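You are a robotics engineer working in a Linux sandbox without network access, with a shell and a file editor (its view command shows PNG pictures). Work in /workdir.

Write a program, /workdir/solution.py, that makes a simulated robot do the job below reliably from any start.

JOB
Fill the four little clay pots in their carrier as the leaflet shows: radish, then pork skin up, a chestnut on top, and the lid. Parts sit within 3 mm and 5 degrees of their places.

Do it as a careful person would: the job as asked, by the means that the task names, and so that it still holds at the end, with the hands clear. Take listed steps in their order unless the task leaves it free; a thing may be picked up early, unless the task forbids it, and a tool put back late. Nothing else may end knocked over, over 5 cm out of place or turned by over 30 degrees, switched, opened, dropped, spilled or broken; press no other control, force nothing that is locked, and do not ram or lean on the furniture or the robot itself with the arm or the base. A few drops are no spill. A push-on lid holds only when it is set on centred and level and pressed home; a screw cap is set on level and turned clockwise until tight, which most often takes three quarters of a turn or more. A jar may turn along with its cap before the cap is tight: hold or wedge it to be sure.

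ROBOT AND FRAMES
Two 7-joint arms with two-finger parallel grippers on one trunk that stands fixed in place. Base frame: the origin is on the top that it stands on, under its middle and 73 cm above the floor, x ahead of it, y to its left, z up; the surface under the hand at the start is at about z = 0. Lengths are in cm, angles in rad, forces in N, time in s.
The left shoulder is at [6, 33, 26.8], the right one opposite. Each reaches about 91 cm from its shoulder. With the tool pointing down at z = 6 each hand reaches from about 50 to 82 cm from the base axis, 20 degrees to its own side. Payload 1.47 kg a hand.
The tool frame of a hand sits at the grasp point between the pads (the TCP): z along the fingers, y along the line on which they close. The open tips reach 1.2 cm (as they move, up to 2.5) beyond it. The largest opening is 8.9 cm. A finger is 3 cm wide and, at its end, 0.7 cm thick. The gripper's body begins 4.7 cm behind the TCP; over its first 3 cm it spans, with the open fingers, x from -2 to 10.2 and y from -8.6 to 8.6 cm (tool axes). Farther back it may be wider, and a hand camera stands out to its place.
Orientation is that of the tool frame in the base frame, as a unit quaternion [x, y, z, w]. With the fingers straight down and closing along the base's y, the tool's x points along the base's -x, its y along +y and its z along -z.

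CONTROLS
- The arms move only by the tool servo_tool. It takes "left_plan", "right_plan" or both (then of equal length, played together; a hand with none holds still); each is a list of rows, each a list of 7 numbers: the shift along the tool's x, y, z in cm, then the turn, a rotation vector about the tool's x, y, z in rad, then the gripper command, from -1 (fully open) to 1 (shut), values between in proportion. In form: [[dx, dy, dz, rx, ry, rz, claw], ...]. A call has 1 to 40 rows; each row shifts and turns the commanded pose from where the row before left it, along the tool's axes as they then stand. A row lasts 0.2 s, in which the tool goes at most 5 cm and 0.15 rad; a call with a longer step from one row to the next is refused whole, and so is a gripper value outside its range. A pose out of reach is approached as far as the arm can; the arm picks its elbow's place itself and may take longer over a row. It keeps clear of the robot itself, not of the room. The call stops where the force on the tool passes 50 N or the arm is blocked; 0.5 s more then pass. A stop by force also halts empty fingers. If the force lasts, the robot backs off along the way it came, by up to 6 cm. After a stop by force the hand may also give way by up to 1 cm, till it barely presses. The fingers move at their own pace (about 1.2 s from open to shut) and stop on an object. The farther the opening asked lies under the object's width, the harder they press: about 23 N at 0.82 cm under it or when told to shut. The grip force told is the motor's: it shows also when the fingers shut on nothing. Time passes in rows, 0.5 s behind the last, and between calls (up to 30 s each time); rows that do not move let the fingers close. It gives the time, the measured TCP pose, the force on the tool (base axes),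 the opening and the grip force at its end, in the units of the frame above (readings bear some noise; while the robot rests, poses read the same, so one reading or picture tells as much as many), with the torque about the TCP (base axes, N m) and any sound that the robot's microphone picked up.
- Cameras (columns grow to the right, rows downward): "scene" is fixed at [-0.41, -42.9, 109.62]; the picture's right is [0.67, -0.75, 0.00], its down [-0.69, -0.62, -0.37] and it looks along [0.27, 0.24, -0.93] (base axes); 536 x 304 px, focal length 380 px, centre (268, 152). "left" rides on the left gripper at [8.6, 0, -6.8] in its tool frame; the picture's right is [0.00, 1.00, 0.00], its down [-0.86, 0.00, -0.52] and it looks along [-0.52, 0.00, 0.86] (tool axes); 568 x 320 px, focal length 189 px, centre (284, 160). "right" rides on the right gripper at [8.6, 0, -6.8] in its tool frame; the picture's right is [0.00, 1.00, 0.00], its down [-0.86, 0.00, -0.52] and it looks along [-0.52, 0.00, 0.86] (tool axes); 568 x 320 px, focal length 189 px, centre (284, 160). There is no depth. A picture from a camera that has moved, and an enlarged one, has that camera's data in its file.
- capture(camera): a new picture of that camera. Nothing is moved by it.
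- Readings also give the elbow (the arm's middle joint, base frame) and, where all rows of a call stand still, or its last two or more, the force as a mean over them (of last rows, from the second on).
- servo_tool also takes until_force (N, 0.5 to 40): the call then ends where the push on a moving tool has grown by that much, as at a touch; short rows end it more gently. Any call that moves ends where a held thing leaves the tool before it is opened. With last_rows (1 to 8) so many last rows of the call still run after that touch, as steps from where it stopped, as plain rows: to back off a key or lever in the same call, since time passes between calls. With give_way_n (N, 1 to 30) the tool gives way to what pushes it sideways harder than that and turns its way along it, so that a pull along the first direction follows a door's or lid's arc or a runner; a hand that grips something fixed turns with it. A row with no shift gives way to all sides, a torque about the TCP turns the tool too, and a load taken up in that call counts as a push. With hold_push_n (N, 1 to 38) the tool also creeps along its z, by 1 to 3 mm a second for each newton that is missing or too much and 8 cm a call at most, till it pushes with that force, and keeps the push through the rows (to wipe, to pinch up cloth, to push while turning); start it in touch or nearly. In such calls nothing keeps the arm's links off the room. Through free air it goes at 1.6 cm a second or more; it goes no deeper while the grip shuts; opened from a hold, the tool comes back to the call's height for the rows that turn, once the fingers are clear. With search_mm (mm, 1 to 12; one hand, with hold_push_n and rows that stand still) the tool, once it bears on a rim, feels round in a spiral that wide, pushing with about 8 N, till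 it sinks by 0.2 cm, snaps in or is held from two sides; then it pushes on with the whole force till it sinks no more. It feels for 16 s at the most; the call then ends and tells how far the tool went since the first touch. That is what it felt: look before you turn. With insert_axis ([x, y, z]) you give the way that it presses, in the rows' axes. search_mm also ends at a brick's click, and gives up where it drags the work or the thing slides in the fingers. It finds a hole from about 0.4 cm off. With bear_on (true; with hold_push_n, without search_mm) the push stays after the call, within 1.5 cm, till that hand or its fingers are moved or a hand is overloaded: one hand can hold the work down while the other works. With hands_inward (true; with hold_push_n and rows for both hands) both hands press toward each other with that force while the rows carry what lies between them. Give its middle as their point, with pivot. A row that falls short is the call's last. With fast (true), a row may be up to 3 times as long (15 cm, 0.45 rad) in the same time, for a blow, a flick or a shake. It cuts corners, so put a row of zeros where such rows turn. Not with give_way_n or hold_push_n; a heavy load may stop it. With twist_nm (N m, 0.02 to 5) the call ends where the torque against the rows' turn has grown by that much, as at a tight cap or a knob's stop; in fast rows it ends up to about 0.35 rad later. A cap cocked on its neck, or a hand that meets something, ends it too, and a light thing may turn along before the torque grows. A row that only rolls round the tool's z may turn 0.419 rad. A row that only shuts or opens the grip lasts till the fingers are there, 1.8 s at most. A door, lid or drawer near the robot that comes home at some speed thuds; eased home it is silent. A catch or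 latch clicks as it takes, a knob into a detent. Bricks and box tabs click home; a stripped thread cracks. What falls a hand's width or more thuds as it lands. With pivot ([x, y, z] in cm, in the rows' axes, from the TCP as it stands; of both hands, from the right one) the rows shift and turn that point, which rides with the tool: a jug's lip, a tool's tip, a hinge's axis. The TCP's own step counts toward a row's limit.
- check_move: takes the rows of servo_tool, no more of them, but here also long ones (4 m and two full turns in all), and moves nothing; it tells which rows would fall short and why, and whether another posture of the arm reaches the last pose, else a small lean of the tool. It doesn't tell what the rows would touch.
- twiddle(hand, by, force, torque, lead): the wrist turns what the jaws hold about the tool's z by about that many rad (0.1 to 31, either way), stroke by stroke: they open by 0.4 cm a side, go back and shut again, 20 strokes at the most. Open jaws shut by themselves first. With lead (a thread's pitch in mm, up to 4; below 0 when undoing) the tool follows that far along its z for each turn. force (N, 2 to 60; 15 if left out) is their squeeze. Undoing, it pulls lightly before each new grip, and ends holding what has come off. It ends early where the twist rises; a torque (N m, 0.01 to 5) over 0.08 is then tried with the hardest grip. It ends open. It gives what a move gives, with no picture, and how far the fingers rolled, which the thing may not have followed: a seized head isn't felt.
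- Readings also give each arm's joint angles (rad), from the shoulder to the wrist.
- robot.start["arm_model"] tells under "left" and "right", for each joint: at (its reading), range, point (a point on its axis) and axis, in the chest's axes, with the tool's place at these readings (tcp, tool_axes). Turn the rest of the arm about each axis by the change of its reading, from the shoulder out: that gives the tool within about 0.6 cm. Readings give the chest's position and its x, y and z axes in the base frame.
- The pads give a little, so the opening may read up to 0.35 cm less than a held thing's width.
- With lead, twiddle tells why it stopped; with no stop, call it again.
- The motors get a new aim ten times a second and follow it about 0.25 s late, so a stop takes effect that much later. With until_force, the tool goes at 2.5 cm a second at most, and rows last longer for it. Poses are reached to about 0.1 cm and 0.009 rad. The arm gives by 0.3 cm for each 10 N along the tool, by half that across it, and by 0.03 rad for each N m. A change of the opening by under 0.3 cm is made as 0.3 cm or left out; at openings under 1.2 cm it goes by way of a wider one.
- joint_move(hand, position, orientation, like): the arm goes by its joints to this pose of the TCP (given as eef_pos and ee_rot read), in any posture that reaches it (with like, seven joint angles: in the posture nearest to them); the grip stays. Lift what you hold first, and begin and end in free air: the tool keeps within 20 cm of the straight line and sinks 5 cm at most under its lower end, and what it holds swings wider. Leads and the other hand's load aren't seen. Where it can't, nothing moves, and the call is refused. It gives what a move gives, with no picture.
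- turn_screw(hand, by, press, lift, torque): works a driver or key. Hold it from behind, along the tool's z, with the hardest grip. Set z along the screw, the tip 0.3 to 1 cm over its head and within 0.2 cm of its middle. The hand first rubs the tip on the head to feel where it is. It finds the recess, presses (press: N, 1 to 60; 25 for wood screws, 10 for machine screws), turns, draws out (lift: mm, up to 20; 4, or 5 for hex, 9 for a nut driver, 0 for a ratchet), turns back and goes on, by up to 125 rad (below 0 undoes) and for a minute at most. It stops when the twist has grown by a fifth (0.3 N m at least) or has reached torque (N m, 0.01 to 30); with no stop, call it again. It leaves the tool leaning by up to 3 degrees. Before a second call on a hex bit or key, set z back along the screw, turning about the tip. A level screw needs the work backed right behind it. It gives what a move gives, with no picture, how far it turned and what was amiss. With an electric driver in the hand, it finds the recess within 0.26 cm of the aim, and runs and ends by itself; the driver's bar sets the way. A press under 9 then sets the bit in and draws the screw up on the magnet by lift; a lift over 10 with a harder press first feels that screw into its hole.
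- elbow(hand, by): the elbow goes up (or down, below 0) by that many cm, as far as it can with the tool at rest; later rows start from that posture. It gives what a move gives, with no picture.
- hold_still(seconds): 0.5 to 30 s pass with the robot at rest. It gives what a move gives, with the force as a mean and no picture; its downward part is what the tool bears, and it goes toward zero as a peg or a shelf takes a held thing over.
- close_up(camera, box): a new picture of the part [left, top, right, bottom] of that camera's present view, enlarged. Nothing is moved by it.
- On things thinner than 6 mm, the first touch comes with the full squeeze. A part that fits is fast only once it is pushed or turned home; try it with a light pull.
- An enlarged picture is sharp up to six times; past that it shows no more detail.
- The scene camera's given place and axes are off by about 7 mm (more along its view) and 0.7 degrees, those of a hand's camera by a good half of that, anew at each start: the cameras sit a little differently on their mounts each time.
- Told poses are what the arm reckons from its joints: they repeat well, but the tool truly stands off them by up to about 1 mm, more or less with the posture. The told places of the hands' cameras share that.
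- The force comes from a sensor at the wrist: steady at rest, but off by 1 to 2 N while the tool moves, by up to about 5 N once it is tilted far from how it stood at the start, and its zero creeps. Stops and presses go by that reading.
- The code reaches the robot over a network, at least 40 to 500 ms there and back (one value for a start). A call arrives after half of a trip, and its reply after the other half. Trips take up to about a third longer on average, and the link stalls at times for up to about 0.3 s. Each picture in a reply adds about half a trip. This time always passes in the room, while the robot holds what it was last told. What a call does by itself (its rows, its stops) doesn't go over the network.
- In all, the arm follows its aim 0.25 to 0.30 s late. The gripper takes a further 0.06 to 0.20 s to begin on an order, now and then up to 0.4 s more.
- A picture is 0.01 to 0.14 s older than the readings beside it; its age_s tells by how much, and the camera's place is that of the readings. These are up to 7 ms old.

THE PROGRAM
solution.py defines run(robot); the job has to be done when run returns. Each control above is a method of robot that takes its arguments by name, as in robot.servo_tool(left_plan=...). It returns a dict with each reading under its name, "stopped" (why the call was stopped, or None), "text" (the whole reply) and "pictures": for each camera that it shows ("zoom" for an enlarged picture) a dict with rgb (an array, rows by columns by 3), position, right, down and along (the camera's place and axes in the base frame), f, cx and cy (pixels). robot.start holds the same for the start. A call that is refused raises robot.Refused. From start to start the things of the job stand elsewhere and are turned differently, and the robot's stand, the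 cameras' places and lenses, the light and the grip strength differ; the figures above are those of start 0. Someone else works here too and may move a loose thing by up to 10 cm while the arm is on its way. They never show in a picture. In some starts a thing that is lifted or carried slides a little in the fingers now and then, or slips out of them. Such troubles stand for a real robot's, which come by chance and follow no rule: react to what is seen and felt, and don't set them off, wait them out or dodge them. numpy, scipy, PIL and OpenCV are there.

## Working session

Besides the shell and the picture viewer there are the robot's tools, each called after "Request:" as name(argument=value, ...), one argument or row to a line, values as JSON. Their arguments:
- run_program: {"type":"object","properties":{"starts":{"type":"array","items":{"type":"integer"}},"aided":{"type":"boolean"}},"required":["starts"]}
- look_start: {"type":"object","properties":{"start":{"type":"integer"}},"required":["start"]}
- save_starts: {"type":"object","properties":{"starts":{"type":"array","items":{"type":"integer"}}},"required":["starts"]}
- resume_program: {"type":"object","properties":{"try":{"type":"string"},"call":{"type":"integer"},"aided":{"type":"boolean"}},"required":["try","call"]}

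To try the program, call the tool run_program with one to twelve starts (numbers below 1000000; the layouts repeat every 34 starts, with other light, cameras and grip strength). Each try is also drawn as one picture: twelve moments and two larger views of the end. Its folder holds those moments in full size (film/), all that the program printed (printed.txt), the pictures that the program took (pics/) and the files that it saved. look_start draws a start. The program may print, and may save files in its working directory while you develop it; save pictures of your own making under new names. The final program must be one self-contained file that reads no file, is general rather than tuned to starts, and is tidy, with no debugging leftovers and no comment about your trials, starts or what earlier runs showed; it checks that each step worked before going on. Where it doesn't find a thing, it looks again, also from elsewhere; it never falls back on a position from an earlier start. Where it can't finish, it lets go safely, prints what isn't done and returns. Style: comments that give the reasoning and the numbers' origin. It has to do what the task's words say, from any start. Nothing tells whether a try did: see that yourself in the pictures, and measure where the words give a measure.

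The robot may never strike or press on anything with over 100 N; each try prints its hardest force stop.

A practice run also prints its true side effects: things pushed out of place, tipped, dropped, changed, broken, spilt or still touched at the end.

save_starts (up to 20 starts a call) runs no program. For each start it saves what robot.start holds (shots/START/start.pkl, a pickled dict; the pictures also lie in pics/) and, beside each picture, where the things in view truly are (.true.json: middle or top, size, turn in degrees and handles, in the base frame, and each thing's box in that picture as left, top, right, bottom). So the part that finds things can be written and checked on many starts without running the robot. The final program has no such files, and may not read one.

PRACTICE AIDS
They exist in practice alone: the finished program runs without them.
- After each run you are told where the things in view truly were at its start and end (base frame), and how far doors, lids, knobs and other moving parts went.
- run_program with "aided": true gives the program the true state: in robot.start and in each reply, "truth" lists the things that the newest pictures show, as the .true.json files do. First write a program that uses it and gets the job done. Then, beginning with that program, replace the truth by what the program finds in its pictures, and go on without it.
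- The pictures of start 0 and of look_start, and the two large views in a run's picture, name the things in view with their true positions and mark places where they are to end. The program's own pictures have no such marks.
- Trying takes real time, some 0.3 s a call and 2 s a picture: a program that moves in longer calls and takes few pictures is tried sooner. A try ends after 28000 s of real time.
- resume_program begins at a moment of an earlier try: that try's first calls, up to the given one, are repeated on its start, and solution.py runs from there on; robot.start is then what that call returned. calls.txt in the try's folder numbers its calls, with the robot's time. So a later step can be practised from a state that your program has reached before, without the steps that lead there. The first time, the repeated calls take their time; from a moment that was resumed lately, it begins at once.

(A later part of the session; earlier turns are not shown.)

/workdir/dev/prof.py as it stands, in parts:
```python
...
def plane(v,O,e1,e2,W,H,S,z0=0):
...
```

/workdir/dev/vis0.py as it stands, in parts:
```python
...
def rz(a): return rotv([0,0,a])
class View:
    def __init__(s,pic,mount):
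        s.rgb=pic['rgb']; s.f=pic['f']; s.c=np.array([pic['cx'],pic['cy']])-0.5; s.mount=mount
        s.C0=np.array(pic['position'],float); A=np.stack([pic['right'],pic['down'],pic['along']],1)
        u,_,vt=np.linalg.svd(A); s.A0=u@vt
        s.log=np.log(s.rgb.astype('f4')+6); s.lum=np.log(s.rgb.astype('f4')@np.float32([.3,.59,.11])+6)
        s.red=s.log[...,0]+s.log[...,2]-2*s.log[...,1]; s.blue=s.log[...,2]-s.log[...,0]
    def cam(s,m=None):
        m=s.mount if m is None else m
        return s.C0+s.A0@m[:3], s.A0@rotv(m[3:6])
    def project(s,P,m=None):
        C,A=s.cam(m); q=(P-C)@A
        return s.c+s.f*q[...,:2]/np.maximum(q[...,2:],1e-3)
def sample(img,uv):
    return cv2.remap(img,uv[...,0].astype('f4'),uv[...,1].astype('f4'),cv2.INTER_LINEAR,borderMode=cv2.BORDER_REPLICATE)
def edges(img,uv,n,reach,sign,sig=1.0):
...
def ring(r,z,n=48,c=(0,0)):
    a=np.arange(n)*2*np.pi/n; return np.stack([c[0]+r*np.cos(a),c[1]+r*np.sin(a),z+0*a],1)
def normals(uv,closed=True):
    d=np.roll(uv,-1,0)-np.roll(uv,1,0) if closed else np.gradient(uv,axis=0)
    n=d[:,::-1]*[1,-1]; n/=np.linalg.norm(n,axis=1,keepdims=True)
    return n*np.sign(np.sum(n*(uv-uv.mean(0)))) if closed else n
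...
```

View /workdir/dev/img/t.png

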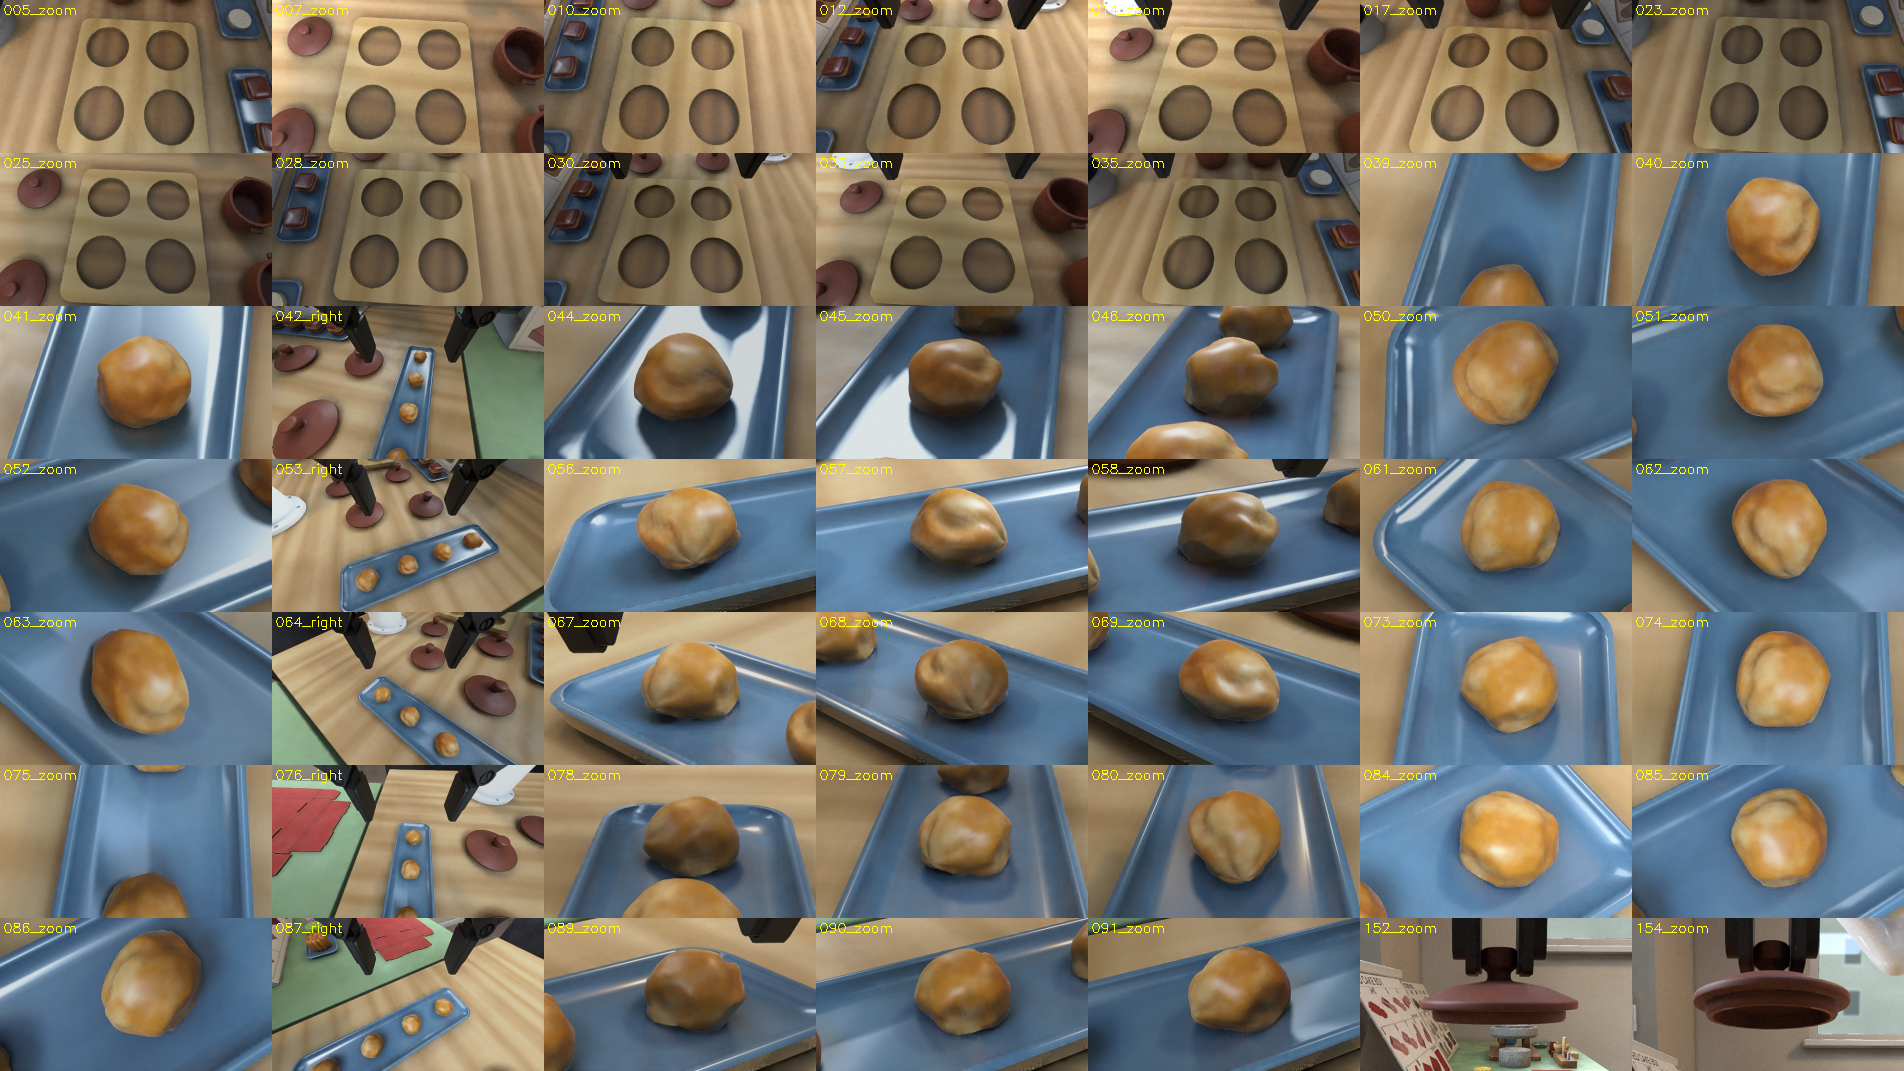

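```bash
cd /workdir; sed -i "s/s.lum=np.log(s.rgb.astype('f4')@np.float32(\[.3,.59,.11\])+6)/s.lum=(s.rgb.astype('f4')@np.float32([.3,.59,.11]))\/100/" dev/vis0.py
cat > dev/cal2.py <<'E'
import sys; sys.path.insert(0,'dev')
from vis0 import *
log=pickle.load(open('runs/014_start1/views.pkl','rb'))
M={}
for hand in ['left','right']:
  for mode in ['fixed','free','k1','holes']:
    vs=[View(l[2],None) for l in log if l[0]==hand and l[1]=='cal']
    x0=np.r_[np.zeros(6),28.2,-9.5,np.radians(-93),5.2,3.7,10.6,0,0,0]; x=x0.copy()
    free=list(range(9))+{'fixed':[],'free':[9,10,11],'k1':[10,11,12,13],'holes':[10]}[mode]
    def proj(v,P,x):
        C,A=v.cam(x[:6]); q=(P-C)@A; p=q[...,:2]/q[...,2:]
        return v.c+v.f*(1+x[12])*p*(1+x[13]*(p**2).sum(-1,keepdims=True))
    def pts(x):
        L=[ring(x[10],2,48,(a*x[9],b*x[9])) for a in (1,-1) for b in (1,-1)]
        s=np.linspace(-8,8,24)
        if mode!='holes': L+=[np.stack([s*0+x[11],s,s*0+2],1)@rz(k*np.pi/2).T for k in range(4)]
        return [l@rz(x[8]).T+[x[6],x[7],0] for l in L]
    for reach in [14,8,4,2.5,2.5]:
        obs=[]
        for v in vs:
            for j,P in enumerate(pts(x)):
                uv=proj(v,P,x)
                if j<4: n=normals(uv); sg=1
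                else:
                    n=normals(uv,False); n*=np.sign(n[0]@(uv[0]-proj(v,np.array([x[6],x[7],2]),x))); sg=-1
                o,b,ok=edges(v.lum if reach<10 else -cv2.GaussianBlur(v.red,(0,0),2),uv,n,reach,sg)
                obs.append((v,j,uv+o[:,None]*n,n,ok))
        def res(y,sep=False):
            z=x.copy(); z[free]=y
            L=pts(z); r=[(np.sum((proj(v,L[j],z)-t)*n,1))[ok] for v,j,t,n,ok in obs]
            return r if sep else np.concatenate(r)
        x[free]=least_squares(res,x[free],loss='cauchy',f_scale=reach/6).x
    r=res(x[free]); print(hand,mode,x[:3].round(3),np.degrees(x[3:6]).round(3),x[6:8].round(3),np.degrees(x[8]).round(2),x[9:].round(4),len(r),np.median(abs(r)).round(3))
    if mode=='holes': M[hand]=x[:6]
pickle.dump(M,open('dev/mount1.pkl','wb'))
E
python3 dev/cal2.py
```

```text
left fixed [0.808 0.164 0.438] [-0.153 -2.326  3.789] [28.173 -9.672] -97.87 [ 5.2  3.7 10.6  0.   0.   0. ] 1584 0.234
left free [0.671 0.153 0.492] [-0.122 -1.849  3.015] [28.171 -9.673] -96.96 [ 5.1875  3.7032 10.5578  0.      0.      0.    ] 1584 0.217
left k1 [0.653 0.144 0.459] [-0.16  -1.781  2.903] [28.171 -9.673] -96.83 [ 5.20000e+00  3.71210e+00  1.05792e+01  1.00000e-04 -3.70000e-03
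  0.00000e+00] 1584 0.216
left holes [0.645 0.148 0.423] [-0.16  -1.731  2.807] [28.174 -9.673] -96.71 [ 5.2     3.7119 10.6     0.      0.      0.    ] 1152 0.201
right fixed [ 0.588 -0.117  0.019] [ 0.147 -0.963  2.167] [28.173 -9.593] -95.23 [ 5.2  3.7 10.6  0.   0.   0. ] 1613 0.243
right free [ 0.405 -0.122  0.044] [ 0.174 -0.359  1.188] [28.171 -9.593] -94.07 [ 5.1957  3.71   10.5723  0.      0.      0.    ] 1614 0.239
right k1 [ 0.423 -0.134  0.076] [ 0.138 -0.423  1.298] [28.171 -9.593] -94.2 [ 5.20000e+00  3.71320e+00  1.05815e+01 -2.10000e-03 -4.00000e-04
  0.00000e+00] 1614 0.235
right holes [ 0.542 -0.124  0.022] [ 0.146 -0.8    1.885] [28.175 -9.591] -94.88 [ 5.2     3.7128 10.6     0.      0.      0.    ] 1152 0.246
```

```bash
cd /workdir; sed -i "s/return r if sep else np.concatenate(r)/return r if sep else np.concatenate(r+[[(z[8]-x0[8])*3000]])/; s/for mode in \['fixed','free','k1','holes'\]/for mode in ['holes']/" dev/cal2.py; python3 dev/cal2.py
cat > dev/nut.py <<'E'
import sys; sys.path.insert(0,'dev')
from vis0 import *
log=pickle.load(open('runs/014_start1/views.pkl','rb'));M=pickle.load(open('dev/mount1.pkl','rb'))
nuts=[([23.9,-53.5],-91),([29.8,-53.7],-41),([35.8,-53.7],9)]
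S=[];k=-1;vid=0
for l in log:
    if l[1]!='nut': continue
    k+=1; c,yaw=nuts[k%3]; c=np.r_[c,0.45]; v=View(l[2],M['right']); C,A=v.cam()
    uc=v.project(c+[0,0,.9]); r=1.4*v.f/((c-C)@A[:,2])
    if uc[1]<r*1.1 or uc[1]>320-r*1.1: continue
    b=cv2.GaussianBlur(v.blue,(0,0),1)
    a=np.arange(180)*2*np.pi/180; n=np.stack([np.cos(a),np.sin(a)],1)
    t=np.arange(0.4*r,1.7*r,0.5); prof=sample(b,uc+t[None,:,None]*n[:,None])
    i=np.argmax(prof>-0.3,1); out=prof[np.arange(180),np.minimum(i+16,len(t)-1)]
    good=(i>0)&(out>-0.05)
    uv=uc+t[i,None]*n
    o,s,ok=edges(v.log[...,0]*0+np.sqrt(v.rgb[...,0].astype('f4'))-np.sqrt(v.rgb[...,2].astype('f4')),uv,n,3,-1); uv=uv+o[:,None]*n
    bad=~good; uv=uv[good]; idx=np.nonzero(good)[0]
    R=rz(np.radians(yaw))
    rays=np.c_[(uv-v.c)/v.f,np.ones(len(uv))]@A.T
    for d in n[::2]:
        j=np.argmax(uv@d)
        if bad[(idx[j]+np.arange(-6,7))%180].any(): continue
        tg=A@np.r_[-d[1],d[0],0]; N=np.cross(rays[j],tg); N/=np.linalg.norm(N)
        if N@(c+[0,0,.9]-C)>0: N=-N
        S.append((*(R.T@N),N@(C-c),vid,k%3))
    vid+=1
S=np.array(S); N=S[:,:3]; h=S[:,3].copy(); vi=S[:,4].astype(int); print(len(S),vid)
K=72; i=np.arange(K)+.5; z=1-2*i/K; ph=i*2.39996; D=np.stack([np.sqrt(1-z*z)*np.cos(ph),np.sqrt(1-z*z)*np.sin(ph),z],1)
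Vx=D*[1.35,1.35,.95]+[0,0,.95]; V0=Vx.copy(); off=np.zeros((vid,3))
for it in range(400):
    T=max(0.002,0.05*0.985**it)
    s=N@Vx.T; w=np.exp((s-s.max(1,keepdims=True))/T); w/=w.sum(1,keepdims=True)
    r=h-np.sum(N*off[vi],1)-(w*s).sum(1); rc=np.clip(r,-.05,.05)
    for j in range(K):
        H=(N*w[:,j:j+1]).T@N+np.eye(3)*0.5; Vx[j]+=0.5*np.linalg.solve(H,(w[:,j]*rc)@N)
    Vx[:,2]=np.maximum(Vx[:,2],0)
    if it>20:
      for q in range(vid):
        m=vi==q; off[q]+=0.3*np.linalg.solve(N[m].T@N[m]+np.eye(3)*2,rc[m]@N[m]-2*off[q]*0.3)
      off-=off.mean(0)
print('rms',r.std(),np.median(abs(r)),'offs',abs(off).max(0))
from scipy.spatial import ConvexHull
Vx=Vx[ConvexHull(Vx).vertices]; print(len(Vx),Vx.min(0),Vx.max(0)); np.save('dev/nut.npy',Vx)
for a in range(0,180,10):
    d=np.array([np.cos(np.radians(a)),np.sin(np.radians(a)),0]); s=Vx@d; p,q=Vx[s.argmax()],Vx[s.argmin()]
    print(a,round(s.max()-s.min(),2),'mid',round((s.max()+s.min())/2,2),'z',p[2].round(2),q[2].round(2),'lever',round((p-q)@[-d[1],d[0],0],2))
# lid profile
from prof import plane
out=[]
for l in log[-2:]:
    v=View(l[2],M['left']); O=np.array([36.94,-19.95,25.89-4.8]); out.append(plane(v,O,np.array([1.,0,0]),np.array([0,0,1.]),10,6,80,-1)); print(v.cam()[0])
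cv2.imwrite('dev/img/t.png',np.hstack(out))
E
python3 dev/nut.py
```

```text
left holes [0.099 0.121 0.408] [-0.173  0.201 -0.364] [28.176 -9.675] -93.0 [ 5.2     3.7123 10.6     0.      0.      0.    ] 1153 0.207
right holes [ 0.252 -0.137  0.012] [0.147 0.177 0.278] [28.175 -9.592] -93.0 [ 5.2     3.7133 10.6     0.      0.      0.    ] 1153 0.243
1836 28
rms 4.017155521972439 0.10850175311422261 offs [3.10785599 2.69034509 2.03096221]
56 [-1.67409449 -1.21867036  0.60412018] [1.04669699 1.36041639 6.49599622]
0 2.72 mid -0.31 z 2.19 3.08 lever 0.05
10 2.69 mid -0.28 z 2.19 3.08 lever -0.42
20 2.68 mid -0.27 z 2.27 2.3 lever -0.01
30 2.65 mid -0.27 z 2.27 2.64 lever -0.2
40 2.57 mid -0.28 z 2.27 2.64 lever -0.66
50 2.55 mid -0.21 z 2.36 2.19 lever 0.07
60 2.52 mid -0.11 z 2.36 2.19 lever -0.37
70 2.55 mid -0.05 z 2.05 2.52 lever 0.44
80 2.59 mid 0.0 z 2.05 2.52 lever -0.01
90 2.58 mid 0.07 z 2.11 2.52 lever 0.07
100 2.59 mid 0.15 z 2.11 2.78 lever -0.01
110 2.55 mid 0.21 z 2.11 1.79 lever -0.27
120 2.5 mid 0.26 z 2.67 1.79 lever -0.01
130 2.55 mid 0.31 z 2.67 2.64 lever 0.55
140 2.64 mid 0.3 z 1.77 1.8 lever 0.41
150 2.67 mid 0.29 z 1.77 1.8 lever -0.06
160 2.71 mid 0.32 z 1.81 1.8 lever 0.05
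170 2.7 mid 0.32 z 1.81 2.22 lever -0.04
[37.10760196  1.52976749 22.47797809]
[37.05040724  1.56046666 17.00821061]
```

View /workdir/dev/img/t.png

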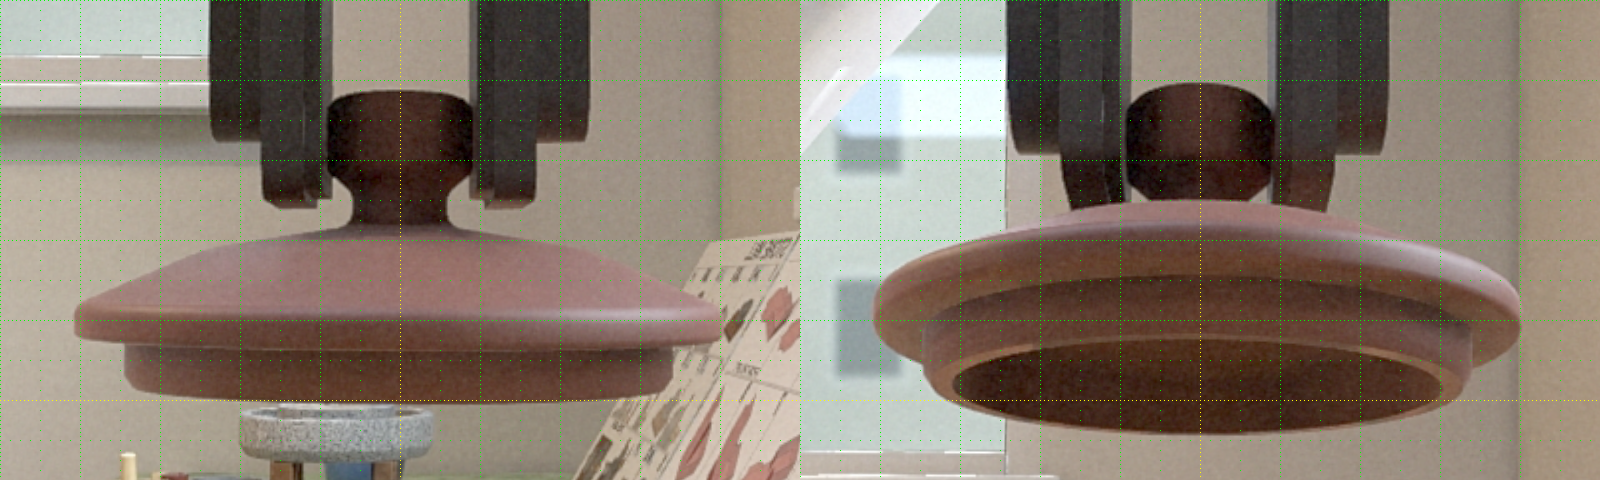

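```bash
cd /workdir; ls; ls dev runs; cat dev/lib0.py; cat dev/vis0.py
```

```text
dev
pics
runs
shots
solution.py
start0
dev:
cal0.py
cal1.py
cal2.py
feat.py
g.py
img
layouts.txt
lib0.py
mont.py
montage.py
mount0.pkl
mount1.pkl
nut.npy
nut.py
plotlay.py
prof.py
tri.py
vis0.py

runs:
002_start1
004_start0
005_start0
006_start0
007_start0
008_start0
009_start0
010_start0
011_start0
012_start0
013_start15
014_start1
import numpy as np, cv2, pickle
from scipy.spatial.transform import Rotation as Rot
def down(yaw=0.0, pitch=0.0):
    # pitch>0 : fingers lean toward the tool's -x (away from camera)
    return Rot.from_euler('z',yaw).as_matrix() @ np.diag([-1.,1,-1]) @ Rot.from_euler('y',-pitch).as_matrix()
class Bot:
    def __init__(s,robot):
        s.r=robot; s.last=robot.start; s.claw={'left':-1.,'right':-1.}
    def pose(s,h):
        return np.array(s.last[h+'_eef_pos'],float), Rot.from_quat(s.last[h+'_ee_rot']).as_matrix()
    def rows(s,h,p,R,step=4.5,turn=0.14):
        p0,R0=s.pose(h); p=np.array(p,float)
        rv=Rot.from_matrix(R0.T@R).as_rotvec()
        n=max(1,int(np.ceil(max(np.linalg.norm(p-p0)/step,np.linalg.norm(rv)/turn))))
        rows=[];Rc=R0
        for i in range(n):
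            rows.append([*map(float,Rc.T@(p-p0)/n),*map(float,rv/n),s.claw[h]])
            Rc=Rc@Rot.from_rotvec(rv/n).as_matrix()
        return rows
    def go(s,h,p,R=None,step=4.5,**kw):
        if R is None: R=s.pose(h)[1]
        rows=s.rows(h,p,R,step)
        for i in range(0,len(rows),40):
            s.last=s.r.servo_tool(**{h+'_plan':rows[i:i+40]},**kw)
        q,Q=s.pose(h)
        print('go',h,np.round(p,2),'err',np.round(q-p,2),np.round(Rot.from_matrix(R.T@Q).as_rotvec(),3),s.last['stopped'],'F',s.last[h+'_force'],'t',s.last['time_s'],list(s.last.get('pictures',{})))
        return s.last
    def grip(s,h,c):
        s.claw[h]=c
        s.last=s.r.servo_tool(**{h+'_plan':[[0,0,0,0,0,0,c]]})
        print('grip',h,c,s.last[h+'_width'],s.last[h+'_finger_force'])
        return s.last
def zoom_at(b,cam,P,half):
    p,R=b.pose(cam)
    c=p+R@np.array([8.6,0,-6.8]); v=R.T@(np.array(P)-c)
    a=v@np.array([-0.517,0,0.856]); u=284+188.6*v[1]/a; w=160+188.6*(v@np.array([-0.856,0,-0.517]))/a
    h=188.6*half/a
    return b.r.close_up(camera=cam,box=[max(0,int(u-h*1.775)),max(0,int(w-h)),min(568,int(u+h*1.775)),min(320,int(w+h))])
def longrow(b,h,poses):
    p0,R0=b.pose(h); rows=[]
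    for p,R in poses:
        p=np.array(p,float)
        rows.append([*map(float,R0.T@(p-p0)),*map(float,Rot.from_matrix(R0.T@R).as_rotvec()),b.claw[h]]); p0,R0=p,R
    return rows

def camview(C,yaw,pitch):
    R=down(yaw,pitch); return np.array(C,float)-R@np.array([8.6,0,-6.8]),R
def yawto(b,h,p,yaw0,yaw1,pitch=0):
    n=max(1,int(np.ceil(abs(yaw1-yaw0)/2.5)));p0=b.pose(h)[0]
    for i in range(1,n+1): b.go(h,p0+(np.array(p)-p0)*i/n,down(yaw0+(yaw1-yaw0)*i/n,pitch*i/n))
def width(b,h,w): return b.grip(h,float(np.clip(1-w/4.45,-1,1)))
def touch(b,h,dist,step=0.1,F=3,tag=''):
    n=int(round(dist/step)); z0=b.pose(h)[0][2]
    for i in range(0,n,40):
        b.last=b.r.servo_tool(**{h+'_plan':[[0,0,step,0,0,0,b.claw[h]]]*min(40,n-i)},until_force=F)
        if b.last['stopped']: break
    print('touch',tag,b.last[h+'_eef_pos'],b.last[h+'_force'],b.last[h+'_width'],b.last['stopped'],b.last['time_s'])
def quiet(b,h,p,R=None,step=4.5):
    import io,contextlib
    with contextlib.redirect_stdout(io.StringIO()): b.go(h,p,R,step)
def tell(b,h,name,P,half=5):
    r=zoom_at(b,h,P,half)
    print('TRUE',[(t['name'][-6:],t['centre'],t['yaw'],t['tilt']) for t in r['truth'] if np.hypot(t['centre'][0]-P[0],t['centre'][1]-P[1])<3])
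    return r
import numpy as np, cv2, pickle
from scipy.spatial.transform import Rotation as Rot
from scipy.optimize import least_squares
from scipy.ndimage import gaussian_filter1d
def rotv(v): return Rot.from_rotvec(v).as_matrix()
def rz(a): return rotv([0,0,a])
class View:
    def __init__(s,pic,mount):
        s.rgb=pic['rgb']; s.f=pic['f']; s.c=np.array([pic['cx'],pic['cy']])-0.5; s.mount=mount
        s.C0=np.array(pic['position'],float); A=np.stack([pic['right'],pic['down'],pic['along']],1)
        u,_,vt=np.linalg.svd(A); s.A0=u@vt
        s.log=np.log(s.rgb.astype('f4')+6); s.lum=(s.rgb.astype('f4')@np.float32([.3,.59,.11]))/100
        s.red=s.log[...,0]+s.log[...,2]-2*s.log[...,1]; s.blue=s.log[...,2]-s.log[...,0]
    def cam(s,m=None):
        m=s.mount if m is None else m
        return s.C0+s.A0@m[:3], s.A0@rotv(m[3:6])
    def project(s,P,m=None):
        C,A=s.cam(m); q=(P-C)@A
        return s.c+s.f*q[...,:2]/np.maximum(q[...,2:],1e-3)
def sample(img,uv):
    return cv2.remap(img,uv[...,0].astype('f4'),uv[...,1].astype('f4'),cv2.INTER_LINEAR,borderMode=cv2.BORDER_REPLICATE)
def edges(img,uv,n,reach,sign,sig=1.0):
    t=np.arange(-np.ceil(reach)-3,np.ceil(reach)+3.01,0.5); tg=n[:,::-1]*[1,-1]
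    prof=np.mean([sample(img,uv[:,None]+k*tg[:,None]+t[None,:,None]*n[:,None]) for k in (-2,-1,0,1,2)],0)
    g=gaussian_filter1d(prof,2*sig,axis=1,order=1,mode='nearest')*2
    g=np.abs(g) if sign==0 else g*sign
    k=np.argmax(np.where(np.abs(t)<=reach,g,-9),1); i=np.arange(len(k))
    a,b,c=g[i,k-1],g[i,k],g[i,k+1]
    ok=(b>=a)&(b>=c)&(b>0.01)&(uv>4).all(1)&(uv<np.array(img.shape[::-1])-5).all(1)
    return t[k]+0.25*(a-c)/np.minimum(a-2*b+c,-1e-9),b,ok
def ring(r,z,n=48,c=(0,0)):
    a=np.arange(n)*2*np.pi/n; return np.stack([c[0]+r*np.cos(a),c[1]+r*np.sin(a),z+0*a],1)
def normals(uv,closed=True):
    d=np.roll(uv,-1,0)-np.roll(uv,1,0) if closed else np.gradient(uv,axis=0)
    n=d[:,::-1]*[1,-1]; n/=np.linalg.norm(n,axis=1,keepdims=True)
    return n*np.sign(np.sum(n*(uv-uv.mean(0)))) if closed else n
def revolve(prof,n=48): return np.vstack([ring(r,z,n) for r,z in prof])
def silhouette(v,P,n=64,m=None):
    """indices a,b and weights of n points evenly spread round the outline of the convex body P"""
    uv=v.project(P,m); h=cv2.convexHull(uv.astype('f4'),returnPoints=False)[:,0]
    a,b=h,np.roll(h,-1); d=uv[b]-uv[a]; L=np.linalg.norm(d,axis=1); S=np.r_[0,np.cumsum(L)]
    s=(np.arange(n)+.5)*S[-1]/n; k=np.searchsorted(S,s)-1; w=((s-S[k])/L[k])[:,None]
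    N=d[k][:,::-1]*[1,-1]/L[k][:,None]; q=uv[a[k]]+w*d[k]
    N*=np.sign(np.sum(N*(q-q.mean(0))))
    return a[k],b[k],w,q,N
```

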